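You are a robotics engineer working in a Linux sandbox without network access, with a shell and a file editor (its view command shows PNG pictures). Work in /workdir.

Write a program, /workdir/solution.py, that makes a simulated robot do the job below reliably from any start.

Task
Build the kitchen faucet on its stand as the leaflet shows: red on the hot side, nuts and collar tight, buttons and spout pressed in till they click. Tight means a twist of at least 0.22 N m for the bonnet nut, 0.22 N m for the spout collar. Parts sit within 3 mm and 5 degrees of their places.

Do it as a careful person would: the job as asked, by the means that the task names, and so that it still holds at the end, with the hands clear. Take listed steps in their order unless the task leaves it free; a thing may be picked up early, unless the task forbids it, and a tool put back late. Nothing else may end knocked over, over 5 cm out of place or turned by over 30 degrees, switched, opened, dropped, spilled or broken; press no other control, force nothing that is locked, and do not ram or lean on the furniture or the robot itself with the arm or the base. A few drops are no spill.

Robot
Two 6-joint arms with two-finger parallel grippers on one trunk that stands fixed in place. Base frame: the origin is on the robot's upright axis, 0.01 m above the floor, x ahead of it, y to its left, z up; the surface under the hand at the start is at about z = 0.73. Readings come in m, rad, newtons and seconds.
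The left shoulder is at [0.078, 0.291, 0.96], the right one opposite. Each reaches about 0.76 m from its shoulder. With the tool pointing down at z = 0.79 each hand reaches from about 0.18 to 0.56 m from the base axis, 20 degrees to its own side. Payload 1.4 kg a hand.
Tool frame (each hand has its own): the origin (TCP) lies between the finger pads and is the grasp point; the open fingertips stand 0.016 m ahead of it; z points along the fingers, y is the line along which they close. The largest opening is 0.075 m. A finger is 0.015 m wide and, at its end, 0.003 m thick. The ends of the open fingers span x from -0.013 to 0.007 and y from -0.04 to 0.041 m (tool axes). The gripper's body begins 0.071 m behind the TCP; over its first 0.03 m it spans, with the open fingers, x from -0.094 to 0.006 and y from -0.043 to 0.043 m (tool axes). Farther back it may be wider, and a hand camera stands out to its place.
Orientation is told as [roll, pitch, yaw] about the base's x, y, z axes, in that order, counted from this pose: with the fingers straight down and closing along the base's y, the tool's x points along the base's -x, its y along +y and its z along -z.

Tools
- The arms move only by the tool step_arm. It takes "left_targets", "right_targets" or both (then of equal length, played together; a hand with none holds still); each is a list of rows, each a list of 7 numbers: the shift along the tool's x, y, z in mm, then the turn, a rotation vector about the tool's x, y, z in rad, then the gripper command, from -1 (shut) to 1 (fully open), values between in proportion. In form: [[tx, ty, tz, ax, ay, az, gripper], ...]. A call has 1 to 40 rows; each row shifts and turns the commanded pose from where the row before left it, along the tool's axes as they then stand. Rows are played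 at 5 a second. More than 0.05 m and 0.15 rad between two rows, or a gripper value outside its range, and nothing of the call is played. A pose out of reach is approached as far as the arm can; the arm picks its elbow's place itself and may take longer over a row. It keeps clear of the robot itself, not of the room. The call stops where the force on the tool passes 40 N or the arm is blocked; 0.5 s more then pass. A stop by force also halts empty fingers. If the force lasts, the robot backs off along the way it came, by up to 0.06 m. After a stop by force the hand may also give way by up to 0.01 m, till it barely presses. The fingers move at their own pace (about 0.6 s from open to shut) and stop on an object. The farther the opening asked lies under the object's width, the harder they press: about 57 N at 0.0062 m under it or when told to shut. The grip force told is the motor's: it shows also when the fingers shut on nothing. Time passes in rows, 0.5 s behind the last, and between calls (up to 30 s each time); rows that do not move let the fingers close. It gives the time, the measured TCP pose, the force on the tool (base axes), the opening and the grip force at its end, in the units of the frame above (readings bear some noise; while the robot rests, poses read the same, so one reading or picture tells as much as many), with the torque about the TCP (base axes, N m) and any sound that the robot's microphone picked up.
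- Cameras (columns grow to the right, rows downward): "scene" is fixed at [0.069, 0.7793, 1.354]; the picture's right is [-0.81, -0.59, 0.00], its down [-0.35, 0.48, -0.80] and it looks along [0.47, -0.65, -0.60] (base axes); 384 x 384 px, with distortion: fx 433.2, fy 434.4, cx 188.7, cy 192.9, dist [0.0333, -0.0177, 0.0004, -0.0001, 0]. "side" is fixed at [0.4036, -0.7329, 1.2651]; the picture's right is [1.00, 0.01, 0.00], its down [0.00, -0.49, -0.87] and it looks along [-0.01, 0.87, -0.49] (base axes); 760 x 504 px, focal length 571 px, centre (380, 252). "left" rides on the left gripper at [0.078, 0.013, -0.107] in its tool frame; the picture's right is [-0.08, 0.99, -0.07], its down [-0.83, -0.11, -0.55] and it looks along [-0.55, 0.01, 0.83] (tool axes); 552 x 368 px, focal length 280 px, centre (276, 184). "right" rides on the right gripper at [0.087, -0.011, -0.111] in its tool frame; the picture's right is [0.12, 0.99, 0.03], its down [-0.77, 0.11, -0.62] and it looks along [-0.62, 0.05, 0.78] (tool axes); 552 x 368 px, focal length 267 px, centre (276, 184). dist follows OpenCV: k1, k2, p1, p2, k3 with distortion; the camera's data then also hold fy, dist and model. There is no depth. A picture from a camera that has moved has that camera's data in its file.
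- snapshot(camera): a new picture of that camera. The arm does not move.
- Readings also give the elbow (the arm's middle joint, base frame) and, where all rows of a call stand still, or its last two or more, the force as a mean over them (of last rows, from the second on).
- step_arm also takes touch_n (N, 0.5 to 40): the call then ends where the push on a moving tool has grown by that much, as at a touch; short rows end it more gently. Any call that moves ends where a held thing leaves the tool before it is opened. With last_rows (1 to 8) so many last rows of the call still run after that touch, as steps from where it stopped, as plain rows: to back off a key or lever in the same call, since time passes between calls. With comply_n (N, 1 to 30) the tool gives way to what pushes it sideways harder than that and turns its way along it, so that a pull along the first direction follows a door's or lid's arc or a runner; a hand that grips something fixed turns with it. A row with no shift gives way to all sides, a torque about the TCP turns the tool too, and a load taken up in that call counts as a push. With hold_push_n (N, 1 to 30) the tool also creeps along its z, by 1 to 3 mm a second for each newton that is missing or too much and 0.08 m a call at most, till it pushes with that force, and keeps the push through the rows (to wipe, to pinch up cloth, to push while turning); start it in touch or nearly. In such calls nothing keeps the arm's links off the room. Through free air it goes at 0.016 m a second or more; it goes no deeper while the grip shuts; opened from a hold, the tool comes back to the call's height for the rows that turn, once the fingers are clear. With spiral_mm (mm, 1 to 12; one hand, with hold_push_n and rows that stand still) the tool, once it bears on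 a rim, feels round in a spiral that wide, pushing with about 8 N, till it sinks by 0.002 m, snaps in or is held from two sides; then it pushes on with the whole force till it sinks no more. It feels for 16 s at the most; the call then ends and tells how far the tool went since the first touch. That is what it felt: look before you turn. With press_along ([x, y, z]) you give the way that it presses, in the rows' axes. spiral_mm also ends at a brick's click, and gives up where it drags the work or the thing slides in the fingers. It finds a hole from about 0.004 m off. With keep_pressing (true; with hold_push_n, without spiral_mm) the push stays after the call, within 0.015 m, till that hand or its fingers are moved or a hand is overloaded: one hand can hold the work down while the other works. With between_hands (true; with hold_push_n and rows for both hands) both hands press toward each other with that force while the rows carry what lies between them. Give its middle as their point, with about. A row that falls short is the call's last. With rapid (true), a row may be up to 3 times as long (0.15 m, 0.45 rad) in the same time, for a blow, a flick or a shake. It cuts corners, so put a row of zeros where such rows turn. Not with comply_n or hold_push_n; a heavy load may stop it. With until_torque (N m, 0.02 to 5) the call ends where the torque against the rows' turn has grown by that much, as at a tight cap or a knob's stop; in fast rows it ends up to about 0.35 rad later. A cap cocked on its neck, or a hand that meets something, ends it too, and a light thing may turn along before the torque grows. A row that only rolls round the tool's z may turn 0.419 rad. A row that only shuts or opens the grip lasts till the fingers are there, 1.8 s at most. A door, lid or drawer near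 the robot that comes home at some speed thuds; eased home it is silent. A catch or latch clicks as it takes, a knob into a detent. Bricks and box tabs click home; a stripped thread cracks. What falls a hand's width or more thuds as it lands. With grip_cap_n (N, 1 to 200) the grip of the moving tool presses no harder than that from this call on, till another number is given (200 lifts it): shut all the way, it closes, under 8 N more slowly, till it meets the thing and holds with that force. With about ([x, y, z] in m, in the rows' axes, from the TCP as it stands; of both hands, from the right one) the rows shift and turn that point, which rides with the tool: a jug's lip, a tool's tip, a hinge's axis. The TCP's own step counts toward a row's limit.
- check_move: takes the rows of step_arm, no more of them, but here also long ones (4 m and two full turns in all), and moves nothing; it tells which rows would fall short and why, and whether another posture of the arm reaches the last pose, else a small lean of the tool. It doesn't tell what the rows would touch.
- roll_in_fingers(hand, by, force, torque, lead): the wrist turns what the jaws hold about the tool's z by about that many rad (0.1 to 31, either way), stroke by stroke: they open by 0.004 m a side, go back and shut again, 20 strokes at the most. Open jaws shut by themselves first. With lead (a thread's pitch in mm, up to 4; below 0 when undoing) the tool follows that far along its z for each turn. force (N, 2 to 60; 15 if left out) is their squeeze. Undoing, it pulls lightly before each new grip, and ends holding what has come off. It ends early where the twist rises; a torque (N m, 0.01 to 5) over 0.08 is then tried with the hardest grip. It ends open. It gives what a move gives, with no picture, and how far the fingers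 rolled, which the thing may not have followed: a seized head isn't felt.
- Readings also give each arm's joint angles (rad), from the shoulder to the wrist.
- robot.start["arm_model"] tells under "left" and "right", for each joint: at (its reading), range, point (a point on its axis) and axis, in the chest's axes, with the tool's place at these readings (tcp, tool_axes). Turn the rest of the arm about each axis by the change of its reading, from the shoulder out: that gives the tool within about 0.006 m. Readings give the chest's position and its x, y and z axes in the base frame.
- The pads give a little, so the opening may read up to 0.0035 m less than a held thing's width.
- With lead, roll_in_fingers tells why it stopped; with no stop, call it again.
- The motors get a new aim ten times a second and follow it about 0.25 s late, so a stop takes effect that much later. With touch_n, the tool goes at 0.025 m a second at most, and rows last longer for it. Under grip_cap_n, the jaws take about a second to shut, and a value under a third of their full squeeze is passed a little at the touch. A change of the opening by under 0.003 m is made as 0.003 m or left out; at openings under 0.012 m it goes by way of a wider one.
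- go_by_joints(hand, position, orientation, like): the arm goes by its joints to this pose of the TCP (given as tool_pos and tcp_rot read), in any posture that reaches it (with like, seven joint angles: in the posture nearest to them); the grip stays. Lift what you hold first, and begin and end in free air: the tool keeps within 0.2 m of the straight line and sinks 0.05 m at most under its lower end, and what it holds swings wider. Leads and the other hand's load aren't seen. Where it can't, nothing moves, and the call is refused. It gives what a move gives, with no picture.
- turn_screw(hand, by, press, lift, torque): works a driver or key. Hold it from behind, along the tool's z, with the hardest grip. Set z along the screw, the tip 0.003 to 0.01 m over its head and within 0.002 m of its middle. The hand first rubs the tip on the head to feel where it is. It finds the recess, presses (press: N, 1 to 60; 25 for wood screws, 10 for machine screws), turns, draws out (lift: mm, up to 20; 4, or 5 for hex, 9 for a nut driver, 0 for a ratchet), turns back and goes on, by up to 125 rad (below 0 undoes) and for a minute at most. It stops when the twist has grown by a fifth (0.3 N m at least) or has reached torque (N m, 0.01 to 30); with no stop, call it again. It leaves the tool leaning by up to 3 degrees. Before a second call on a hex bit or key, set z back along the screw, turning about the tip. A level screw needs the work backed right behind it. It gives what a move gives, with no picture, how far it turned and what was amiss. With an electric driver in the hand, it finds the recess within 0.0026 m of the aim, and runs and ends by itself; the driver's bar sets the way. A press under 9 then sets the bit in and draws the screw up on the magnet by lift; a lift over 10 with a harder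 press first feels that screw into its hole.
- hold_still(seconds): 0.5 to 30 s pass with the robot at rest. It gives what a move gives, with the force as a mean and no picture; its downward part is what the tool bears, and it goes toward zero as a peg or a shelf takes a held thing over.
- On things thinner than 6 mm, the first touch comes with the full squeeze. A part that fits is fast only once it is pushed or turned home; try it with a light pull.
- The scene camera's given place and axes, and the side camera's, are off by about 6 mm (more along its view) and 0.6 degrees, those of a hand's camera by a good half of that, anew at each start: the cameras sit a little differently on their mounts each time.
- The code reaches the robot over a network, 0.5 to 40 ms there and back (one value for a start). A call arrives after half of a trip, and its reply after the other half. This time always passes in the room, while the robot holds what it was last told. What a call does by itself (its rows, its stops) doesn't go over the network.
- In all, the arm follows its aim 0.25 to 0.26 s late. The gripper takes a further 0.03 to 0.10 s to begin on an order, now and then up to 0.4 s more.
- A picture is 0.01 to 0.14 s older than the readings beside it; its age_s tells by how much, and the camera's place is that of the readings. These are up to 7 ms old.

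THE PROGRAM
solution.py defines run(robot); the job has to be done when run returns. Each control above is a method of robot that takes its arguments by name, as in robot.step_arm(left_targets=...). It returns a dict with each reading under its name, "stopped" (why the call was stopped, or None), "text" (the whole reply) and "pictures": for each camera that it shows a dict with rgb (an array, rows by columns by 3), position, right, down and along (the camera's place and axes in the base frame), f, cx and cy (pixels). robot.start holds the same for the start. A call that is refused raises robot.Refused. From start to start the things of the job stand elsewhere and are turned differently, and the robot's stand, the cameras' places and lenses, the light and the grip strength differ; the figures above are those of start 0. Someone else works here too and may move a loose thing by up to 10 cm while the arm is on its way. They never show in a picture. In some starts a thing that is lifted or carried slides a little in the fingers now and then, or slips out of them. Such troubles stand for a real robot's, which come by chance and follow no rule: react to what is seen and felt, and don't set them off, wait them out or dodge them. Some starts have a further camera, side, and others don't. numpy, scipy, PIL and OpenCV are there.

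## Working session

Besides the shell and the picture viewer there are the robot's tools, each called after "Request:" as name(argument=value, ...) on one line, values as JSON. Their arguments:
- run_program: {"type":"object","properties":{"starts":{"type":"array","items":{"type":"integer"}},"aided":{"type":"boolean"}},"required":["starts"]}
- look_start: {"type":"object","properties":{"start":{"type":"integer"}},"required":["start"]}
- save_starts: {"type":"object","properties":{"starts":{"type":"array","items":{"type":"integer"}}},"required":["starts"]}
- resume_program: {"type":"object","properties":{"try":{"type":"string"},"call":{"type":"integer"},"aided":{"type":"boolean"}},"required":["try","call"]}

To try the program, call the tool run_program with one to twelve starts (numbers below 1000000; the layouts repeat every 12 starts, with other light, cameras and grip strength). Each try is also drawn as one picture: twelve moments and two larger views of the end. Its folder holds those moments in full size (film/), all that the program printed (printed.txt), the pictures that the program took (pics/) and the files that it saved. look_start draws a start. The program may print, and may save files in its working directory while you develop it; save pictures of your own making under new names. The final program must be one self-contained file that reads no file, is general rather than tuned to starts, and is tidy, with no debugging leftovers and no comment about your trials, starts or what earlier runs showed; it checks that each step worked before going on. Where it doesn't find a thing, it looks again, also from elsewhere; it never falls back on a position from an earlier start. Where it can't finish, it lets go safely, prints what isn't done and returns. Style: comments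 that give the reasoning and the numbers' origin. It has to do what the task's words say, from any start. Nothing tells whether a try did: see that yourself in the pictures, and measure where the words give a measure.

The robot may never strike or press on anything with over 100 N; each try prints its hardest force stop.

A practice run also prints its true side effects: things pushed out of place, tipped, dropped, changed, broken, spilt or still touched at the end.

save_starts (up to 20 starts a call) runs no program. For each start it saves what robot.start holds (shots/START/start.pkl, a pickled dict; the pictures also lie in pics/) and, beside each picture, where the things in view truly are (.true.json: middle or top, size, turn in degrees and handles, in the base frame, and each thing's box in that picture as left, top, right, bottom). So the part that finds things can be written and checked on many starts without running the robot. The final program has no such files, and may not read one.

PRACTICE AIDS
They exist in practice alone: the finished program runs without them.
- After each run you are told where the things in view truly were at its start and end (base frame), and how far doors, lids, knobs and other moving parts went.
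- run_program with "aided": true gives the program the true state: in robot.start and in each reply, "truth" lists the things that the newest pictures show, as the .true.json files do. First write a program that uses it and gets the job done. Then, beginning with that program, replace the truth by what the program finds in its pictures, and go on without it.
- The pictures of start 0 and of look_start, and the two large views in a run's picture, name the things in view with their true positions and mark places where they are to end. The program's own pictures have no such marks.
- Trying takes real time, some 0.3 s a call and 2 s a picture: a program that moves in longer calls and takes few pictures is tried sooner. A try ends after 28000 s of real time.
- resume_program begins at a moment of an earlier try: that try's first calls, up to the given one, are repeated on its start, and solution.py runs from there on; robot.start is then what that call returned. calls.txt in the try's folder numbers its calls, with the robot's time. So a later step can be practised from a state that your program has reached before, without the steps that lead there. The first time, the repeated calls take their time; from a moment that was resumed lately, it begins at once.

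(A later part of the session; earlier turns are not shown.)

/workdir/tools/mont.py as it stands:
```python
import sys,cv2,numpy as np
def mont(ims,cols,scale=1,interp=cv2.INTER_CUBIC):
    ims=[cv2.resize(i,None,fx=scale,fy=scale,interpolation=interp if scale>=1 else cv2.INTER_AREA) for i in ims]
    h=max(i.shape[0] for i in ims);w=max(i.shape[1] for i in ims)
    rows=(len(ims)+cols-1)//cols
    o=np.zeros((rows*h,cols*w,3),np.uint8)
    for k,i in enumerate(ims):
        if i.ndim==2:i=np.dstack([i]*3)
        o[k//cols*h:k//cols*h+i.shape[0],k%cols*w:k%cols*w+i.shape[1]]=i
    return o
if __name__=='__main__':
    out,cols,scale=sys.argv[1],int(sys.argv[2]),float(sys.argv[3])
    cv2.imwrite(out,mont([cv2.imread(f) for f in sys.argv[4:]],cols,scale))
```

```bash
cd /workdir && cat src/85_fitting.py; cat dev/rec.py dev/m8.py; cat tools/build.sh tools/resume.sh tools/d.sh
```

```text
# ---------------------------------------------------------------------------------------------
# Fitting a part to the stand
# ---------------------------------------------------------------------------------------------

# Heights of a part's underside (mm over the table), found by touch: when it is home, when it
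# clears all that is built, and at each edge on which it can come to rest between the two.
HEIGHTS = {"plate": (SLAB, RIM, [RIM]), "cartridge": (48, RIM, [RIM]),
           "nut": (59, 109, [88, 73.5]), "collar": (54, RIM, [RIM]), "bell": (54, 109, [77, 58]),
           "lever": (87.7, 109, [109, 101]), "button": (104, 109, [109]),
           "spout": (53, 80, [80, RIM])}
PUSHED, CLICKING = ("cartridge", "button", "spout"), ("button", "spout")
THREAD = 5  # mm that a nut or collar stands above its seat before it is turned


class Seat:
    """A part's place on the stand: on the side +1 or -1 of its middle (0)."""

    def __init__(self, scene, kind, colour, side):
        self.scene, self.name, self.side = scene, (kind, colour), side
        self.part, self.clicks = None, sum(arm.clicks for arm in scene.arms)
        home, clear, edges = HEIGHTS[kind]
        self.clear, self.edges = clear - home, np.array(edges) - home
        self.on_stand = pose(np.array([0, side * PITCH, home]) * MM * scene.size,
                             UP * side * np.pi / 2 * (kind == "lever"))  # levers point outward
        self.pose = scene.stand.pose @ self.on_stand
        self.rise = (self.clear + 13) * MM

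    @property
    def clicked(self):
        return sum(arm.clicks for arm in self.scene.arms) > self.clicks

    def bears(self, part):
        return norm((part.place - self.pose[:3, 3])[:2]) < 6 * MM


class Fitting:
    """Brings a held part to its seat, by sight (one picture shows both) and then by feel.

    Heights are in mm above the seat."""

    def __init__(self, seat, arm):
        self.seat, self.arm, self.grip = seat, arm, arm.grip
        self.built = seat.scene.stand
        self.part, self.stand = arm.load, self.built.at(self.built.pose)
        self.mm = MM * self.part.size
        self.period = None if self.part.kind == "spout" else PERIODS.get(self.part.kind)
        self.can_push = abs(self.grip.tilt) < 0.65  # else the soft wrist bends away
        self.farther, self.doubt = 1.0, 1.2  # mm that the part is farther off than it looks

    def goal(self, height):
        """The part's pose at a height, in the nearest of its equal turns."""
        T = self.stand.pose @ self.seat.on_stand @ pose(UP * height * self.mm)
        return T @ spin(2, self.turn - wrap(self.turn, self.period) if self.period else self.turn)

    @property
    def turn(self):
        return yaw_of(inv(self.stand.pose @ self.seat.on_stand) @ self.part.pose)

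    @property
    def height(self):
        return (inv(self.goal(0)) @ self.part.pose)[2, 3] / self.mm

    def sight_stand(self, view):
        """The readings place the stand only to some millimetres, and differently by posture."""
        anew = self.built.at(self.built.pose)
        fit(anew, [view], spread(3, 2.5, 0.6, 0.4), [self.part])
        merit, self.stand = max([(fit(stand, [view], spread(1.3, 1, 0.4, 0.3), [self.part]), stand)
                                 for stand in (self.stand, anew)], key=FIRST)
        return merit

    def look(self):
        if not self.arm.holds:
            raise Trouble(f"the {self.part} has slipped")
        view = self.arm.look()
        merit = sight_held(self.arm, view, [self.stand])
        stand_merit = self.sight_stand(view)
        note(view, self.part, self.stand)
        self.sight = unit(self.part.place - view.eye)
        self.part.pose = moved(self.part.pose, self.sight * self.farther * MM)
        self.hold = inv(view.tool) @ self.part.pose
        dbg(f'  look {merit:.2f} {stand_merit:.2f} h {self.height:.1f}', gap(self.part.pose, self.goal(self.height))[:2] * 1000, (gap(self.part.pose, self.goal(self.height))[3:] * 1000).astype(int))

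    def move(self, height, pace=0.5):
        self.arm.follow(self.arm.line(self.goal(height) @ inv(self.hold)), pace=pace)
        self.look()

    def arc(self):
        """The part's shift and turn as the shoulder alone lifts it, and the shoulder's turn,
        per metre of height. One joint moves much more truly than six."""
        way = jacobian(self.arm.base, self.arm.q, self.part.place)[:, 1]
        return way / way[2], np.eye(6)[1] / way[2]

    def aim(self, edge):
        """Holds the part where the shoulder alone will lower it past an edge."""
        play = 0.9 if self.part.kind in ("nut", "bell", "lever") else 0.55
        for _ in range(10):
            arc = self.arc()[0]
            miss = gap(self.part.pose, self.goal(edge)) + arc * 5 * MM
            allowed = gauge(play, 3, 1.2, 0.3 if self.part.kind == "plate" else 1.5) \
                @ (np.eye(6) - np.outer(arc * [1, 1, 0, 1, 1, 1], np.eye(6)[2]))
            if within(allowed, miss):
                return
            if within(gauge(7, 7, 3, 3), miss):
                steer(self.arm, self.part.place, miss, allowed)
                self.look()
            else:
                self.move(edge + 7)

    def dip(self, height):
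        """Lowers the part toward a height with the shoulder alone."""
        arm, turn = self.arm, self.arc()[1] * (height - self.height) * self.mm
        rest = arm.rest(arm.motors)
        arm.play([rest + t * turn + lead * np.sign(turn) for t in np.linspace(0.2, 1, 5)
                  for lead in (BREAKAWAY, FRICTION / 2)])
        self.look()

    def touched(self, edge):
        """The part rests on an edge, so its height is known, and with that the one thing that
        a picture tells badly: how far off it is."""
        slope = self.doubt * self.sight[2]
        farther = self.doubt * slope / (slope ** 2 + 1) * np.clip(edge - self.height, -2, 2)
        self.farther, self.doubt = self.farther + farther, self.doubt / np.hypot(slope, 1)
        self.part.pose = moved(self.part.pose, self.sight * farther * MM)
        self.hold = inv(self.arm.tool) @ self.part.pose

    def feel(self, force=2.5, strokes=16):
        """Slides the part to and fro under a light push, mostly along the line of sight; True
        once it sinks. The wrist does it in single pulses, whose lead follows from how far the
        last ones got."""
        arm, kind, middle = self.arm, self.part.kind, self.goal(self.height)
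        along, start, q = unit(self.sight * [1, 1, 0]), arm.motors, arm.q
        down = arm.effort(q, -UP * force, self.part.place)
        down[1] = FRICTION[1] + max(down[1], -4 * MM * self.arc()[1][1])
        twist = 0.06 * (kind in ("cartridge", "lever"))  # these are keyed
        J = jacobian(arm.base, q, self.part.place)[[0, 1, 5]] * [0, 0, 0, 1, 1, 1]
        J[2] *= bool(self.period)
        leads = np.full((2, 6), 0.025 + 0.012 * force) * [1, 1, 1, 1, 1, 0.4]
        for k in range(strokes):
            spoke = 1.8 * along * np.cos(2.75 * k) + 0.9 * np.cross(UP, along) * np.sin(2.75 * k)
            goal = moved(middle, np.r_[spoke * (1 + k / 25) * MM, UP * twist * np.sin(1.1 * k)])
            miss = gap(forward(arm.base, q + arm.motors - start) @ self.hold, goal)
            dbg('   feel', (miss - gap(middle, goal))[[0, 1, 2, 5]] * 1000, (leads[:, 3:].ravel() * 1000).astype(int))
            if miss[2] > 2.5 * MM:
                break
            change, before = np.linalg.pinv(J) @ miss[[0, 1, 5]], arm.motors
            used = np.array([change < -0.0015, change > 0.0015])
            rest = arm.rest(np.r_[start[:3], before[3:]]) + down
            arm.play([rest + 2 * change + np.diff(leads * used, axis=0)[0], rest + change])
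            lack = (change - arm.motors + before) * np.sign(change)
            leads = np.clip(leads + used * np.clip(1.5 * lack, -0.015, 0.015), 0.015, 0.13)
        self.look()
        return miss[2] > 1.5 * MM

    def press(self, force):
        arm = self.arm
        rest, lead = arm.rest(arm.motors), arm.effort(arm.q, -UP * force, self.part.place)
        with suppress(Trouble):  # a stop on force: the look tells how far it got
            arm.play([rest + lead * t for t in np.linspace(0, 1, 9)[1:]])
        arm.relax()
        self.look()
        dbg('PRESS', force, round(self.height, 1), truth(self.part))

    def pass_edge(self, edge):
        """True if the part gets past an edge. A push fit goes no farther by itself, so there
        only a push tells."""
        past = edge - min(3, 0.55 * edge)
        if self.height > edge + 9:
            self.move(edge + 3)
        for felt in range(3):
            if self.height > past:
                self.dip(edge - 7)
                dbg('DIP', edge, round(self.height - edge, 1), round(self.farther, 1), truth(self.part))
            if self.height > past and self.part.kind in PUSHED and edge == self.seat.edges[-1]:
                self.press(24 if self.can_push else 6)
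            if self.height < past or felt == 2:
                break
            if not felt:
                self.touched(edge)
            sunk = self.feel()
            dbg('FELT', edge, round(self.height - edge, 1), round(self.farther, 1), truth(self.part))
            if not sunk:
                break
        return self.height < past

    def enter(self):
        """Gets the part past the edges on which it may come to rest."""
        seat = self.seat
        self.look()
        if self.height < seat.edges[-1] - 3:
            return
        if self.height > seat.clear > seat.edges[0]:
            settle(self.arm, self.goal(seat.clear + 8) @ inv(self.hold), gauge(2, 6, 1.5, 3), 3)
        for _ in range(4):
            self.aim(seat.edges[0])
            if all(self.pass_edge(edge) for edge in seat.edges):
                return
            self.move(seat.edges[0] + 8)
        raise Trouble(f"the {self.part} does not go on")

    def home(self):
        """Takes the part the rest of the way down, or as far as its thread."""
        pushed, end = self.part.kind in PUSHED, THREAD * (self.part.kind in THREADED)
        if self.part.kind != "cartridge" and self.height > end + 6:
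            self.move(end - 2, pace=0.3)
        if pushed and not self.can_push:
            return
        if self.part.kind == "spout":
            self.swing()
        for force in (30, 38, 42, 46) if pushed else (8, 12, 18, 24):
            self.press(force)
            if self.seat.clicked if self.part.kind in CLICKING else self.height < end + 2.2:
                return
            self.feel(6, 6)
        raise Trouble(f"the {self.part} sticks {self.height - end:.0f} mm short of its seat")

    def swing(self):
        """Turns the spout to the front, as far as the arm goes."""
        for _ in range(5):
            turns = spin(2, np.linspace(0, -self.turn, 9)[1:])
            q = inverse(self.arm.base, self.goal(self.height) @ turns @ inv(self.hold))
            q = q[np.minimum.accumulate(self.arm.slack(q)) > 0]
            if abs(self.turn) < np.radians(1.5) or not len(q):
                return
            self.arm.follow(q, pace=0.4)
            self.look()
            dbg('SWING', round(np.degrees(self.turn), 1), truth(self.part))

    def sight_fitted(self, height):
        """Looks at the part on its seat's axis, where its height is all that is open."""
        view = self.arm.look()
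        self.part.pose = self.goal(height)
        self.sight_stand(view)
        heights = np.arange(-2, 9)
        wholes = [self.stand.carrying(self.part.at(self.goal(height))) for height in heights]
        best = np.argmax([fit(whole, [view], spread(0.7, 0.7, 0.2, 0.2)) for whole in wholes])
        self.stand.pose = wholes[best].pose
        self.part.pose = self.goal(heights[best])
        merit = merit_of([Sighting(self.part, view, [self.stand])], 1.5)
        note(view, self.part, self.stand); dbg(f'  fitted {merit:.2f} h {self.height:.0f}', truth(self.part))
        return merit

    def stroke(self):
        """Takes the part anew and turns it clockwise as far as the wrist goes. True if it
        resists: turning on would roll the fingers off it."""
        arm = self.arm
        arm.relax()
        arm.set_grip(self.grip.width + 0.012)
        turns = spin(2, np.arange(-31, 32) * 0.1 + arm.q[0])

        def tools():
            axis = self.goal(np.clip(self.height, 0, THREAD))
            return axis @ spin(2, -yaw_of(axis)) @ turns @ self.grip.tool

        q = inverse(arm.base, tools())
        runs = ndimage.label(arm.slack(q) > 0.15)[0]
        now = np.nanargmin(np.where(runs, norm(q - arm.q), np.nan))
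        end, begin = np.flatnonzero(runs == runs[now])[[0, -1]]
        arm.follow(q[now:begin + 1])
        self.sight_fitted(self.height)
        settle(arm, tools()[begin], gauge(1.5, 2, 1.5, 5), 4)
        arm.set_grip(0, grip_cap_n=30)  # enough for the stop to feel 0.2 N m before it slips
        try:
            arm.follow(inverse(arm.base, tools()[end:begin + 1][::-1]), until_torque=0.17,
                       lead=arm.effort(arm.q, -UP * 3) * [1, 1, 1, 0, 0, 0])
        except Trouble:
            dbg('STOP', arm.width, gap(self.part.pose, arm.tool @ inv(self.grip.tool))[:3] * 1000)
            return True
        return False

    def bears_torque(self):
        """Twists the part with 0.6 N m, of which the wrist's friction takes 0.15 at most."""
        arm = self.arm
        off = gap(self.part.pose, arm.tool @ inv(self.grip.tool))
        if norm(off[:2]) > 4.5 * MM or abs(arm.width - self.grip.width) > 4 * MM:
            return False
        arm.set_grip(0, grip_cap_n=200)
        start, lead = arm.motors, arm.effort(arm.q, np.r_[0, 0, 0, -UP * 0.6])
        arm.play([start + lead * t for t in (0.2, 0.4, 0.6, 0.8, 1, 1, 1, 1)])
        dbg('TORQUE', (arm.motors - start) * 1000, lead[5] * 1000)
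        return abs(arm.motors[5] - start[5]) < 0.25 * abs(lead[5])

    def tighten(self):
        """The thread has three turns; a stroke makes about half of one."""
        self.arm.load = None
        for _ in range(16):
            if self.stroke() and (self.bears_torque() or self.bears_torque()):
                return
        raise Trouble(f"the {self.part} does not get tight")


    def finish(self):
        """Fits the part and lets go of it. True if it is then seen to be home."""
        part = self.part
        self.enter()
        self.home()
        if part.kind in THREADED:
            self.tighten()
        let_go(self.arm)
        if part.kind not in PUSHED or self.can_push:
            if self.sight_fitted(0) < 0.8 * LEAST_MERIT[part.kind]:
                raise Trouble(f"the {part} is not seen on its seat")
            if part.kind in CLICKING or self.height < 3.5:
                if part.kind != "spout" or abs(self.turn) < np.radians(3):
                    return True
        part.pose = self.built.pose @ inv(self.stand.pose) @ self.goal(self.height)
        self.seat.scene.things.append(part)
        return False

# ---- development only
import pickle, time, traceback, base64, zlib
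np.set_printoptions(precision=1,suppress=True,linewidth=200)
LOG=[];_T0=time.time();_F=[];STATES={}
def dbg(*a):
    if not _F: _F.append(open('dbg.txt','w'))
    print(' '.join(' '.join(map(str,(len(LOG)-1,)+a)).split()).replace('[ ','['),file=_F[0],flush=True)
def note(view,*things):
    LOG[view.call][3].setdefault('things',[]).extend((t.kind,t.pose.copy(),t.size,t.colour,list(getattr(t.shape,'added',[]))) for t in things)
class Rec:
    def __init__(s,r): s._r=r;s.start=r.start;s.Refused=r.Refused;s._add('start',{},r.start)
    def _add(s,n,kw,r):
        d=dict(r);d['pictures']={c:{**p,'rgb':cv2.imencode('.png',p['rgb'])[1].tobytes()} for c,p in r.get('pictures',{}).items()}
        LOG.append([n,kw,d,{}])
        ex=[l for l in r['text'].split('\n') if not l.startswith(('time','left_','right_','chest','left joints','right joints','taken','stops so far'))]
        if ex: dbg('   >>',n,ex)
    def __getattr__(s,n):
        def f(**kw):
            r=getattr(s._r,n)(**kw);s._add(n,kw,r);return r
        return f
_look=Arm.look;_play=Arm.play
def _look2(self,*a,**k):
    v=_look(self,*a,**k);LOG[-1][3].update(side=self.side,q=v.q.copy(),errors=self.errors.copy(),mount=self.mount.copy(),width=v.width,aim=self.aim.copy(),motors=self.motors.copy(),pose=v.pose.copy());v.call=len(LOG)-1;return v
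def _play2(self,aims,**k):
    m=self.motors.copy()
    try: _play(self,aims,**k)
    finally: LOG[-1][3].update(side=self.side,before=m,aims=np.array(aims),after=self.motors.copy(),load=self.load and self.load.kind,by=traceback.extract_stack()[-2].name)
Arm.look=_look2;Arm.play=_play2
def truth(part):
    "truth of the same kind nearest to the part: xy mm, foot over table, yaw, tilt"
    table=min(t['foot_top_z'][0] for e in LOG for t in e[2].get('truth') or [{'foot_top_z':[9]}])
    for e in LOG[::-1]:
        if e[0]=='snapshot':
            c=[t for t in e[2].get('truth') or [] if t['name'].endswith(part.kind)]
            if not c:return None
            t=min(c,key=lambda t:norm(t['centre']-part.place));return 'T',round(t['centre'][0]*1000),round(t['centre'][1]*1000),round((t['foot_top_z'][0]-table)*1000),t['yaw'],t['tilt']
def keep(scene,**more):
    "state for a resumed try"
    tt=lambda t:(t.kind,t.pose,t.size,t.colour,list(getattr(t.shape,'added',[])))
    STATES[len(LOG)-1]=pickle.dumps(dict(arms=[{**{k:getattr(a,k) for k in('errors','mount','hold','jaws','aim')},'load':a.load and tt(a.load)} for a in scene.arms],things=[tt(t) for t in scene.things],robot=[f.points for f in scene.robot],tall=[f.points for f in scene.tall_things],bare=scene.bare[scene.bare[:,2]>.02].astype('f2'),missing=scene.missing,plain={k:v for k,v in vars(scene).items() if np.isscalar(v)},more=more))
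    dbg('STATE',more)
def mkthing(k,P,size,c,added):
    t=Thing(k,P,size,c)
    for kk,T in added:t.shape=t.shape.joined(SHAPES[kk],T)
    return t
_joined=Shape.joined
def _joined2(self,o,T):
    b=_joined(self,o,T);b.added=list(getattr(self,'added',[]))+[([k for k in SHAPES if SHAPES[k] is o][0],T)];return b
Shape.joined=_joined2
def restore(robot,blob):
    d=pickle.loads(blob);arms=[Arm(robot,h) for h in('left','right')]
    for a,s in zip(arms,d['arms']):
        vars(a).update(s);a.load=a.load and mkthing(*a.load);a.jaws=s.get('grip',a.jaws);a.grip=None
    S=Scene.__new__(Scene);vars(S).update(d['plain']);S.arms=arms;S.views=[];S.things=[mkthing(*t) for t in d['things']];S.stand=S.things[0];S.robot=[Solid(p) for p in d.get('robot') or d['fixtures']];S.tall_things=[Solid(p) for p in d.get('tall',[])];S.bare=d.get('bare',np.zeros((0,3))).astype(float);S.last_seen={};S.missing=d.get('missing',[])
    return S,d['more']
def run(robot):
    import threading,_thread
    dog=threading.Timer(6000,_thread.interrupt_main);dog.daemon=True;dog.start()
    try: main(Rec(robot))
    except BaseException: dbg(traceback.format_exc());print(traceback.format_exc()[-80:])
    finally: dog.cancel();dbg('real s',round(time.time()-_T0));pickle.dump(LOG,open('log.pkl','wb'));pickle.dump(STATES,open('states.pkl','wb'))
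MOST_FAILURES=3
def main(robot):
    if 'BLOB' in globals(): S,more=restore(robot,BLOB)
    else:
        S=survey([Arm(robot,'left'),Arm(robot,'right')]);more=dict(n=0,hot=S.hot_side())
    hot=more.get('hot',1)
    for n,(kind,colour,y) in list(enumerate(STEPS))[more['n']:]:
        keep(S,n=n,hot=hot);install(Seat(S,kind,colour,y*hot))
    for a in S.arms:travel(S,a,a.parking)
    print('DONE')
cd /workdir; cat src/*.py > sol.py
if [ -n "$1" ]; then cat sol.py dev/rec.py "$@" > solution.py; else cp sol.py solution.py; fi
python3 -m py_compile solution.py
# tools/resume.sh RUN CALL main.py : builds solution.py with that state embedded
cd /workdir; python3 -c "
import pickle,base64
print('BLOB=base64.b64decode(%r)'%base64.b64encode(pickle.load(open('runs/$1/states.pkl','rb'))[$2]))" > /tmp/blob.py; tools/build.sh $3 /tmp/blob.py
cd /workdir; for r in "$@"; do echo "== $r"; grep -v " feel \| aim \| look \|travel\|loose\|pick miss\| held \| width " runs/$r/dbg.txt | sed "s/Traceback.*\(File.*File.*\)/TB \1/; s/[~^]//g; s/('T', /(/g" | cut -c1-260; done
```

```bash
cd /workdir && ls runs | tail -8; cat runs/029_start0/printed.txt; tools/d.sh 029_start0 | grep -v "hue\|found" | cut -c1-170 | head -230
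```

```text
028_start19
028_start20
028_start22
028_start23
029_start0
029_start1
029_start10
029_start7
ort of its seat")
<run_path>.Trouble: the spout sticks -23 mm short of its seat

== 029_start0
65 stand [np.float64(0.37), np.float64(0.52), np.float64(0.54), np.float64(0.27), np.float64(0.35), np.float64(0.39)] 0.6230836158324059
65 labels -1 1 [array([16., 21., 25.], dtype=float32), array([21., 13., 13.], dtype=float32), array([2., 2., 2.], dtype=float32), array([3., 3., 2.], dtype=float32)]
65 STATE {'n': 0, 'hot': 1}
65 PART plate 12.6 ('left', -15)
86 DIP 30.0 -8.2 1.0 (475, 142, 58, -83.0, 2)
91 PRESS 8 1.7 (476, 141, 42, -83.0, 1)
95 fitted 0.70 h 1 (476, 141, 42, -83.0, 0)
95 STATE {'n': 1, 'hot': 1}
95 PART red cartridge 2.1 ('left', 0)
116 DIP 24.0 -3.9 1.0 (463, 242, 68, 97.0, 2)
119 PRESS 30 -1.0 (464, 242, 48, 97.0, 2)
123 fitted 0.53 h 2 (464, 242, 48, 97.0, 2)
123 STATE {'n': 2, 'hot': 1}
123 PART blue cartridge 3.1 ('left', 15)
150 DIP 24.0 -2.4 1.0 (487, 42, 71, -83.0, 2)
153 PRESS 24 5.1 (489, 41, 54, -83.0, 2)
156 PRESS 30 -1.3 (489, 41, 48, -83.0, 3)
160 fitted 0.46 h 1 (489, 41, 48, -83.0, 3)
160 STATE {'n': 3, 'hot': 1}
160 PART nut 1.4 ('left', 10)
182 DIP 29.0 -7.5 1.0 (462, 242, 79, 108.0, 1)
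184 DIP 14.5 1.7 1.0 (461, 242, 74, 108.0, 1)
189 FELT 14.5 -2.3 2.0 (463, 242, 71, 108.0, 1)
191 DIP 14.5 -6.8 2.0 (463, 242, 66, 108.0, 1)
194 PRESS 8 4.8 (463, 242, 64, 109.0, 0)
198 fitted 0.75 h 8 (463, 243, 64, 109.0, 0)
201 >> step_arm ['stopped in row 11 (left hand): the torque grew by the amount asked; the commanded pose is now the measured one']
201 STOP 0.0381 [-0.5 -0.6 -4.1]
203 TORQUE [-2. 0. 0. 2. 0. 0.] -59.07980251047891
207 fitted 0.49 h 3 (463, 243, 63, 72.0, 0)
207 STATE {'n': 4, 'hot': 1}
207 PART nut 1.9 ('left', 20)
228 DIP 29.0 -5.5 1.0 (489, 40, 80, -59.0, 3)
230 DIP 14.5 1.9 1.0 (487, 41, 73, -59.0, 3)
232 FELT 14.5 -2.9 2.1 (490, 41, 70, -59.0, 3)
234 DIP 14.5 -10.2 2.1 (489, 42, 64, -60.0, 0)
237 PRESS 8 4.2 (489, 42, 64, -60.0, 0)
241 fitted 0.52 h 5 (489, 42, 64, -60.0, 0)
248 fitted 0.52 h 4 (489, 42, 63, 140.0, 0)
254 >> step_arm ['stopped in row 4 (left hand): the torque grew by the amount asked; the commanded pose is now the measured one']
254 STOP 0.0384 [0.1 0.9 -1.8]
256 TORQUE [-2. -2. 3. -5. 0. -16.] -56.792280606761636
258 TORQUE [0. 2. -1. 0. 0. -12.] -56.80843562158037
262 fitted 0.55 h 4 (489, 42, 63, 139.0, 0)
262 PART nut 1.9 ('left', 15)
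277 PRESS 8 5.6 (489, 42, 63, 139.0, 0)
281 fitted 0.49 h 5 (489, 42, 63, 139.0, 0)
285 >> step_arm ['stopped in row 40 (left hand): the torque grew by the amount asked; the commanded pose is now the measured one']
285 STOP 0.0374 [0.3 3.8 -1.8]
287 TORQUE [-3. 0. 0. 5. 0. -34.] -58.12916551993214
289 TORQUE [-2. 0. 1. 4. 0. -25.] -58.12113125028302
294 fitted 0.65 h 6 (489, 42, 62, -36.0, 0)
304 fitted 0.49 h 0 (489, 42, 61, 118.0, 0)
307 >> step_arm ['stopped in row 4 (left hand): the torque grew by the amount asked; the commanded pose is now the measured one']
307 STOP 0.0384 [-1.4 -0.6 -1.3]
309 TORQUE [-3. 0. 0. -3. 0. -28.] -58.19617147299392
311 TORQUE [-2. 0. 0. -5. 1. -32.] -58.2156286919359
315 fitted 0.50 h 1 (489, 42, 61, 115.0, 0)
321 >> step_arm ['stopped in row 4 (left hand): the torque grew by the amount asked; the commanded pose is now the measured one']
321 STOP 0.0382 [-1.1 -0.3 2.4]
323 TORQUE [-4. -1. 1. -3. 2. -15.] -58.231052931985715
325 TORQUE [-1. 0. 0. -2. 0. -16.] -58.20623250093464
329 fitted 0.54 h 2 (489, 42, 61, 112.0, 0)
339 fitted 0.50 h 1 (489, 42, 60, -78.0, 0)
342 >> step_arm ['stopped in row 29 (left hand): the torque grew by the amount asked; the commanded pose is now the measured one']
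342 STOP 0.0374 [-1.3 -4. -2.6]
344 TORQUE [-5. 0. -1. 0. 2. -2.] -57.74535810052796
348 fitted 0.51 h 0 (489, 42, 60, 127.0, 0)
348 STATE {'n': 5, 'hot': 1}
348 PART collar 0.5 ('left', 10)
372 DIP 18.0 1.1 1.0 (478, 141, 72, -118.0, 1)
376 FELT 18.0 -4.0 1.6 (476, 141, 67, -117.0, 1)
381 PRESS 8 5.2 (476, 142, 59, -117.0, 0)
385 fitted 0.51 h 5 (476, 142, 59, -117.0, 0)
395 fitted 0.58 h 7 (476, 142, 58, 24.0, 0)
403 fitted 0.60 h 6 (476, 142, 57, 169.0, 0)
411 fitted 0.61 h 5 (476, 142, 56, -45.0, 0)
416 >> step_arm ['stopped in row 37 (left hand): the torque grew by the amount asked; the commanded pose is now the measured one']
416 STOP 0.0432 [-0.2 1.1 -1.3]
418 TORQUE [-2. 0. -2. 5. -1. -23.] -59.258623329388726
420 TORQUE [0. 0. 0. 4. 0. -26.] -59.25231416971022
425 fitted 0.59 h 3 (476, 142, 55, 118.0, 0)
428 >> step_arm ['stopped in row 6 (left hand): the torque grew by the amount asked; the commanded pose is now the measured one']
428 STOP 0.0422 [0.4 0.2 -1. ]
430 TORQUE [-4. 2. 0. 1. 0. -3.] -59.06278737071587
434 fitted 0.49 h 2 (476, 142, 55, 112.0, 0)
434 STATE {'n': 6, 'hot': 1}
434 PART bell 7.1 ('left', 35)
434 RELAY [268. 8.] right 25 0.0 0.4
458 PART bell 0.4 ('left', 0)
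476 DIP 23 4.0 1.0 (466, 241, 80, -37.0, 2)
479 FELT 23 -1.2 2.2 (463, 243, 75, -37.0, 3)
481 DIP 23 -9.2 2.2 (463, 243, 66, -37.0, 3)
486 PRESS 8 -0.3 (463, 242, 54, -37.0, 1)
490 fitted 0.64 h 0 (463, 242, 54, -37.0, 0)
490 STATE {'n': 7, 'hot': 1}
490 PART bell 3.5 ('right', 30)
517 DIP 23 -1.9 1.0 (484, 37, 80, 45.0, 1)
522 FELT 23 -2.8 -0.0 (487, 37, 78, 45.0, 0)
524 DIP 23 -3.2 -0.0 (487, 37, 78, 45.0, 0)
528 DIP 4 15.5 -0.0 (488, 38, 78, 44.0, 0)
544 SLID 0.42 0.69 [1.1 0.9 0.9 53.6 -71.8 -7.2]
544 FELT 4 10.6 0.8 (487, 40, 71, 43.0, 5)
546 DIP 4 0.7 0.8 (488, 41, 61, 43.0, 5)
555 FELT 4 -0.8 0.8 (488, 41, 59, 43.0, 5)
557 DIP 4 -2.0 0.8 (488, 41, 57, 42.0, 5)
569 DIP 23 -1.3 0.8 (486, 39, 80, 43.0, 0)
572 FELT 23 -3.5 0.3 (484, 37, 78, 42.0, 0)
576 DIP 4 2.8 0.3 (489, 41, 64, 42.0, 0)
579 FELT 4 0.6 1.0 (489, 41, 62, 42.0, 0)
581 DIP 4 -3.5 1.0 (489, 41, 58, 42.0, 0)
584 PRESS 8 -0.4 (488, 41, 54, 42.0, 0)
588 fitted 0.65 h -2 (488, 41, 54, 42.0, 0)
588 STATE {'n': 8, 'hot': 1}
588 PART lever 0.2 ('left', 5)
606 DIP 21.299999999999997 -6.2 1.0 (460, 268, 102, 97.0, 1)
608 DIP 13.299999999999997 -6.8 1.0 (461, 268, 93, 97.0, 2)
613 PRESS 8 0.8 (461, 268, 88, 97.0, 0)
617 fitted 0.57 h 2 (461, 267, 83, 97.0, 4)
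617 STATE {'n': 9, 'hot': 1}
617 PART lever 8.6 ('left', 5)
617 RELAY [284. 88.] left 15 0.0 0.9
632 PART lever 0.9 ('left', -10)
652 DIP 21.299999999999997 -6.6 1.0 (491, 16, 100, -83.0, 0)
654 DIP 13.299999999999997 -8.1 1.0 (492, 15, 92, -83.0, 1)
657 PRESS 8 1.5 (492, 15, 88, -83.0, 1)
661 fitted 0.56 h -1 (492, 15, 82, -83.0, 5)
661 STATE {'n': 10, 'hot': 1}
661 PART red button 12.9 ('left', 0)
661 FREE 1.3 left 5 [0. 15. 0.] 0.76
671 SLIDE [0. 15. 0.] [0. 5. 0.]
672 PART red button 8.8 ('left', 5)
709 DIP 5 -1.7 1.0 (463, 243, 109, -40.0, 0)
710 >> step_arm ['heard: snap']
712 PRESS 24 -0.2 (463, 242, 104, -40.0, 0)
715 PRESS 30 -1.0 (463, 242, 104, -40.0, 0)
719 fitted 0.62 h 0 (463, 244, 104, -39.0, 1)
719 STATE {'n': 11, 'hot': 1}
719 PART blue button 3.1 ('left', 20)
738 DIP 5 -4.2 1.0 (489, 40, 105, -162.0, 2)
739 >> step_arm ['heard: snap']
741 PRESS 30 -0.8 (490, 40, 104, -162.0, 2)
745 fitted 0.70 h 2 (489, 40, 104, -162.0, 2)
745 STATE {'n': 12, 'hot': 1}
745 PART spout 4.5 ('right', 60)
781 SLID 0.16 0.30 [-1.4 -3. -5.2 -37.2 14.2 1.5]
803 DIP 27.0 -5.4 1.0 (456, 187, 82, -162.0, 9)
805 DIP 19.0 -1.6 1.0 (455, 187, 78, -162.0, 8)
808 PRESS 6 18.8 (455, 186, 78, -162.0, 8)
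825 FELT 19.0 3.6 0.9 (456, 189, 78, -162.0, 9)
849 DIP 19.0 1.9 0.9 (459, 183, 78, -165.0, 7)
852 PRESS 6 18.8 (457, 183, 76, -165.0, 7)
869 FELT 19.0 3.2 0.9 (455, 187, 78, -164.0, 9)
893 DIP 27.0 0.2 0.9 (460, 187, 84, -165.0, 8)
895 FELT 27.0 -8.5 0.9 (456, 185, 77, -165.0, 7)
897 DIP 19.0 -0.5 0.9 (456, 185, 77, -165.0, 7)
900 SLID 0.24 0.36 [4.5 6.9 2.9 172.2 -89.5 -52.3]
900 PRESS 6 21.5 (457, 184, 75, -165.0, 7)
908 FELT 19.0 1.0 1.4 (457, 184, 74, -166.0, 7)
910 DIP 19.0 0.6 1.4 (457, 184, 73, -166.0, 7)
913 PRESS 6 19.3 (457, 184, 73, -166.0, 7)
922 FELT 19.0 -0.9 1.4 (456, 184, 71, -166.0, 8)
924 DIP 19.0 -2.0 1.4 (456, 184, 71, -166.0, 8)
927 PRESS 6 16.7 (456, 184, 70, -166.0, 8)
943 DIP 27.0 -0.1 1.4 (463, 195, 81, -166.0, 2)
945 FELT 27.0 -3.8 1.3 (462, 195, 77, -166.0, 3)
947 DIP 19.0 3.5 1.3 (463, 195, 76, -166.0, 2)
950 PRESS 6 22.5 (463, 195, 76, -166.0, 2)
959 FELT 19.0 2.3 2.0 (464, 196, 75, -166.0, 2)
961 DIP 19.0 -1.5 2.0 (465, 196, 72, -166.0, 2)
964 PRESS 6 17.6 (465, 196, 72, -166.0, 2)
975 FELT 19.0 -2.2 2.0 (465, 197, 71, -167.0, 2)
977 DIP 19.0 -2.1 2.0 (465, 197, 71, -167.0, 2)
980 PRESS 6 16.6 (465, 196, 70, -167.0, 2)
982 TROUBLE the spout does not go on
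1002 DIP 27.0 0.3 1.0 (457, 194, 82, -158.0, 2)
1004 FELT 27.0 -4.1 1.1 (455, 193, 77, -158.0, 2)
1006 DIP 19.0 4.1 1.1 (455, 193, 77, -158.0, 2)
1009 PRESS 6 22.2 (455, 193, 77, -158.0, 2)
1013 FELT 19.0 1.9 1.9 (456, 193, 75, -158.0, 2)
1015 DIP 19.0 2.1 1.9 (456, 193, 75, -158.0, 2)
1018 PRESS 6 20.4 (456, 193, 75, -158.0, 2)
1025 FELT 19.0 0.5 1.9 (456, 194, 74, -159.0, 2)
1027 DIP 19.0 0.7 1.9 (456, 194, 74, -159.0, 2)
1030 PRESS 6 19.5 (456, 194, 73, -159.0, 2)
1046 DIP 27.0 -2.3 1.9 (460, 196, 77, -160.0, 4)
1048 FELT 27.0 -4.2 1.2 (458, 195, 75, -160.0, 4)
1050 DIP 19.0 3.9 1.2 (458, 195, 75, -160.0, 4)
1053 PRESS 6 22.9 (458, 195, 75, -160.0, 4)
1070 FELT 19.0 3.2 1.8 (460, 198, 70, -160.0, 8)
1074 SLID 0.25 0.36 [-2.1 -4.5 2.8 -76.1 42.5 46.2]
1094 DIP 27.0 -1.3 1.8 (459, 193, 76, -161.0, 3)
1106 FELT 27.0 -3.3 1.5 (459, 195, 75, -161.0, 2)
1108 DIP 19.0 4.2 1.5 (459, 195, 75, -161.0, 2)
1111 PRESS 6 23.3 (459, 195, 75, -161.0, 2)
1128 FELT 19.0 7.2 1.9 (456, 200, 80, -161.0, 2)
1152 DIP 27.0 -2.4 1.9 (460, 194, 76, -162.0, 3)
1169 FELT 27.0 -2.8 1.5 (463, 194, 76, -163.0, 3)
1171 DIP 27.0 -2.6 1.5 (463, 194, 76, -163.0, 3)
1182 FELT 27.0 -5.9 1.5 (463, 195, 72, -164.0, 2)
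1184 DIP 19.0 2.0 1.5 (463, 195, 72, -164.0, 2)
1187 PRESS 6 20.9 (463, 195, 72, -164.0, 2)
1196 FELT 19.0 -0.1 1.9 (464, 195, 71, -164.0, 2)
1198 DIP 19.0 -0.7 1.9 (464, 195, 70, -164.0, 2)
1201 PRESS 6 18.2 (464, 195, 70, -164.0, 2)
1204 FELT 19.0 -1.4 1.9 (464, 196, 69, -164.0, 2)
1206 DIP 19.0 -1.5 1.9 (464, 196, 69, -164.0, 2)
1209 PRESS 6 17.5 (464, 196, 69, -165.0, 2)
1211 TROUBLE the spout does not go on
1231 DIP 27.0 -0.9 1.0 (457, 193, 78, -158.0, 2)
1238 FELT 27.0 -2.9 0.7 (456, 193, 76, -158.0, 2)
1240 DIP 27.0 -2.9 0.7 (456, 193, 76, -158.0, 2)
1257 FELT 27.0 -3.9 0.7 (457, 195, 72, -159.0, 3)
1259 DIP 19.0 3.1 0.7 (457, 196, 71, -159.0, 3)
1262 PRESS 6 22.0 (457, 196, 70, -159.0, 3)
1271 FELT 19.0 0.9 1.4 (456, 197, 67, -159.0, 4)
1273 DIP 19.0 -1.0 1.4 (457, 197, 64, -160.0, 4)
1276 PRESS 6 17.7 (457, 197, 64, -160.0, 4)
1280 FELT 19.0 -2.7 1.4 (457, 197, 62, -160.0, 4)
1282 DIP 19.0 -2.7 1.4 (457, 197, 62, -160.0, 4)
1285 PRESS 6 16.1 (457, 197, 62, -160.0, 4)
1299 SLID 0.35 0.41 [-0.9 -2.1 -2.4 18. -5.3 -11.9]
1309 DIP 27.0 -4.0 1.4 (461, 197, 75, -161.0, 3)
1311 DIP 19.0 1.8 1.4 (461, 197, 73, -161.0, 3)
1314 PRESS 6 19.9 (460, 196, 71, -161.0, 3)
1316 FELT 19.0 -0.6 1.7 (460, 197, 69, -161.0, 3)
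1318 DIP 19.0 -1.9 1.7 (460, 196, 68, -161.0, 3)
1321 PRESS 6 17.4 (460, 197, 68, -161.0, 3)
1323 FELT 19.0 -6.2 1.7 (460, 197, 63, -161.0, 3)
```

```bash
cd /workdir && tools/d.sh 029_start0 | grep -v "hue\|found" | cut -c1-170 | tail -n +231 | head -40; cat tools/dv.py; cat tools/moves.py
```

```text
1328 PART spout 0.4 ('left', 10)
1345 SWING -0.4 (423, 133, 54, -83.0, 2)
1348 PRESS 30 -3.2 (423, 133, 54, -83.0, 2)
1358 PRESS 38 -2.3 (424, 133, 54, -83.0, 2)
1368 PRESS 42 -18.3 (422, 133, 52, -83.0, 3)
1378 PRESS 46 -21.9 (422, 132, 52, -82.0, 3)
1385 TROUBLE the spout sticks -23 mm short of its seat
1386 TB File "solution.py", line 2176, in finish self.home()  File "solution.py", line 2095, in home raise Trouble(f"the {self.part} sticks {self.height - end:.0f} mm sho
1386 real s 2989
import sys,pickle,glob;sys.path[:0]=['/workdir','/workdir/tools']
from sol import *
import sol
from mont import mont
np.set_printoptions(precision=1,suppress=True,linewidth=200)
def getlog(run):
    return pickle.load(open(glob.glob(f'/workdir/runs/{run}*/log.pkl')[0] if not glob.glob(f'/workdir/runs/{run}/log.pkl') else f'/workdir/runs/{run}/log.pkl','rb'))
def dec(p): return {**p,'rgb':cv2.imdecode(np.frombuffer(p['rgb'],np.uint8),1)}
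def show(ims,cols,scale=1,name='a'): cv2.imwrite(f'/workdir/v/{name}.png',mont([i[...,::-1] if i.ndim==3 else i for i in ims],cols,scale))
sol.dbg=print
class FakeRobot:
    def __init__(s,st): s.start=st
def loadviews(run,raw=True):
    "views with uncalibrated poses (raw) or as the program had them"
    L=getlog(run);rb=FakeRobot(L[0][2]);arms={h:Arm(rb,h) for h in('left','right')};V=[]
    for i,(n,kw,r,x) in enumerate(L):
        if 'time' in r:
            for a in arms.values(): a.read(r)
        if 'cp' in x:
            T=np.eye(4);T[:3,:3]=x['cR'];T[:3,3]=x['cp'];arms[x['h']].aim=inverse(arms[x['h']].base,T)
        if n=='snapshot' and kw['camera'] in arms:
            a=arms[kw['camera']]
            if 'aim' in x: a.aim=x['aim']
            if not raw: a.offset=x['offset'];a.mount=x['mount']
            v=View(dec(r['pictures'][a.side]),a);v.call=i;v.x=x;v.truth=r.get('truth');V.append(v)
    return L,list(arms.values()),V
def overlay(v,things,half=None,out=300,others=(),centre=None):
    S=[Sighting(t,v,list(others)+list(things)) for t in things]
    P=[s.outline()[1] for s in S]
    c=centre if centre is not None else ((P[0].min(0)+P[0].max(0))/2 if len(P[0]) else v.project(things[0].place))
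    if half is None: half=np.ptp(P[0],axis=0).max()/2+8 if len(P[0]) else 50
    k=out/(2*half);M=np.array([[k,0,out/2-k*c[0]],[0,k,out/2-k*c[1]]])
    im=cv2.warpAffine(v.rgb,M,(out,out),flags=cv2.INTER_CUBIC)
    for p,col in zip(P,[(0,255,0),(0,255,255),(255,0,255)]*20):
        for u in p@M[:,:2].T+M[:,2]: cv2.circle(im,tuple((u*16).round().astype(int)),10,col,-1,cv2.LINE_AA,4)
    return np.ascontiguousarray(im[::-1,::-1])
import warnings;warnings.filterwarnings('ignore',message='.*slice.*')
def ortho(T,z,xr,yr,k,W):
    x,y=np.meshgrid(np.arange(-xr,xr,1/k),np.arange(-yr,yr,1/k),indexing='ij');P=apply(T,np.stack([-x,-y,z+0*x],-1)*MM);a=[];
    for v in W:
        p=v.project(P).astype(np.float32);im=cv2.remap(v.rgb,p,None,1).astype(np.float32);im[cv2.remap(v.free,p,None,0)==0]=np.nan;a.append(im)
    im=np.nan_to_num(np.nanmean(a,0)).astype(np.uint8);im[::10*k,::4]=255;im[::4,::10*k]=255;return im
def groups(pairs,reach=1.2,minn=15):
    "pairs: list of Sighting; per edge group the sideways(out)/up correction in mm"
    sh=pairs[0].thing.shape;gid=np.repeat(np.arange(len(sh.groups)),sh.groups);rows=[]
    for s in pairs:
        if not len(s):continue
        t,v=s.thing,s.view;w,p,n=s.outline();e=sh.edges[s.index]
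        d=np.where(e[:,6:]!=0,unit(s.points-e[:,:3]),unit(np.cross(e[:,3:6],UP)))@t.pose[:3,:3].T
        rows.append((s,p,n,gid[s.index],np.c_[((v.project(w+d*MM)-p)*n).sum(1),((v.project(w+t.pose[:3,2]*MM)-p)*n).sum(1)]))
    X=np.zeros((len(sh.groups),2));G=np.concatenate([r[3] for r in rows]);J=np.vstack([r[4] for r in rows])
    for it in range(6):
        o,m=map(np.concatenate,zip(*[s.peaks(p+n*(j*X[g]).sum(1)[:,None],n,reach if it<3 else .9) for s,p,n,g,j in rows]))
        for g in set(G):
            k=G==g;A=J[k]*m[k,None];X[g]+=np.linalg.solve(A.T@A+np.eye(2)*.3,A.T@(o[k]*m[k]))
    for g in sorted(set(G)):
        e=sh.edges[gid==g];c=e[:,:3].mean(0)/MM;k=G==g
        if k.sum()>=minn: print(f"  {t.kind} g{g} c=({c[0]:.1f},{c[1]:.1f},{c[2]:.1f})",f"sil {e[0,6]/MM:.1f}" if e[0,6] else ('line' if abs(e[0,3:6]@e[len(e)//3,3:6])>.999 else f"r={norm(e[:,:3]/MM-c).mean():.1f}"),f"n={k.sum()} m={m[k].mean():.2f} out {X[g,0]:+.1f} up {X[g,1]:+.1f}")
def truethings(T,size=None):
    "truth list -> Things"
    out=[]
    if size is None: size=[t['size'][0]/.2615 for t in T if 'plate' in t['name']][0]
    for t in T:
        k=t['name'].split()[-1];c=np.array(t['centre']);a=np.radians(t['yaw'])
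        if k in('leaflet','carton'):continue
        c[2]=t['foot_top_z'][0]
        if k in('plate','cartridge','spout'):a+=np.pi/2
        P=pose(c,[0,0,a])
        if k=='lever':P=P@pose([-.0255*size,0,0])
        if k=='spout':P=P@pose([.0535*size,0,0])
        out.append(Thing(k,P,size,{'hot':'red','cold':'blue'}.get(t['name'].split()[0])));out[-1].tilt=t['tilt']
    return out
def mkthing(k,P,size,c,added):
    t=Thing(k,P,size,c)
    for kk,T in added:t.shape=t.shape.joined(SHAPES[kk],T)
    return t
def getview(L,i):
    "the view of call i as the program had it, and the things it noted"
    n,kw,r,x=L[i];a=Arm(FakeRobot(L[0][2]),x['side']);a.errors=x['errors'];a.mount=x['mount'];a.motors=x['motors'];a.aim=x['aim'];a.width=x['width']
    v=View(dec(r['pictures'][a.side]),a);v.call=i;v.truth=r.get('truth');return v,[mkthing(*t) for t in x.get('things',[])]
def full(L,i,k=1.5,marks=True):
    v,T=getview(L,i);im=cv2.resize(v.rgb,None,fx=k,fy=k,interpolation=cv2.INTER_CUBIC)
    for t,col in zip(T if marks else [],[(0,255,0),(0,255,255),(255,0,255)]*9):
        s=Sighting(t,v,T)
        if len(s):
            for u in (s.outline()[1]+.5)*k-.5: cv2.circle(im,tuple((u*16).round().astype(int)),9,col,-1,cv2.LINE_AA,4)
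    cv2.putText(im,str(i),(5,20),0,.6,(255,255,0),2);return im
class Replay:
    "gives the logged replies in order"
    class Refused(Exception):pass
    def __init__(s,L): s.L=L;s.i=0;s.start=L[0][2]
    def __getattr__(s,n):
        def f(**kw):
            s.i+=1;m,_,r,_=s.L[s.i];assert m==n,(s.i,m,n)
            return {**r,'pictures':{c:dec(p) for c,p in r['pictures'].items()}}
        return f
def swept(run):
    L=getlog(run);R=Replay(L);arms=[Arm(R,h) for h in('left','right')];return L,arms,sweep(arms)
def alltruth(L,upto=66):
    T={}
    for e in L[:upto]:
        for t in e[2].get('truth') or []:
            if not any(k[0]==t['name'] and norm(np.array(k[1:])-t['centre'][:2])<.01 for k in T):T[(t['name'],*t['centre'][:2])]=t
    return truethings(list(T.values()))
import resource
def mem(): return resource.getrusage(0).ru_maxrss//1024
def scene_at(n,step):
    "layout n, planned up to that step (parts taken in y order)"
    import os
    f=f'/tmp/e_{n}.pkl';d=sol.dbg;sol.dbg=lambda*a:0
    if not os.path.exists(f):
        S,T=pickle.load(open(f'/tmp/d_008_start{n}.pkl','rb'))
        for t in T:
            if not any(t.name==u.name and norm((t.place-u.place)[:2])<.02 for u in S.things):t.pose[2,3]=S.table;S.things.append(t)
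        S.missing=[];S.find_tall_things();S.hot_side();S.find_bare_spots();S.views=S.rays=[];pickle.dump(S,open(f,'wb'))
    S=pickle.load(open(f,'rb'));sol.dbg=d
    for a in S.arms:a.jaws=1;a.grip=None
    for t in S.things:t.shape=SHAPES[t.kind]
    S.things+=[Thing('rest',lifted(t.pose,-.012),t.size) for t in S.things if t.kind=='plate']
    for k,c,y in STEPS[:step+1]:
        seat=Seat(S,k,c,y);p=locate(seat)
        if (k,c,y)==STEPS[step]:return S,seat,p
        S.things.remove(p);S.stand.shape=S.stand.carrying(p.at(seat.pose)).shape
from dv import *
L=getlog(sys.argv[1]);a,b=map(int,sys.argv[2:4])
I=lambda v:' '.join(str((v*1000).round().astype(int)).split()).replace('[ ','[')
for i,(n,kw,d,x) in enumerate(L):
    if 'aims' in x and a<=i<=b:
        g=x['aims'][-1];print(i,x['by'][:3],f"b{bend_of(g):.2f}",I(g-x['before']),I(x['after']-x['before']),I(x['aims'][0]-g) if x['by']=='nudge' else '')
```

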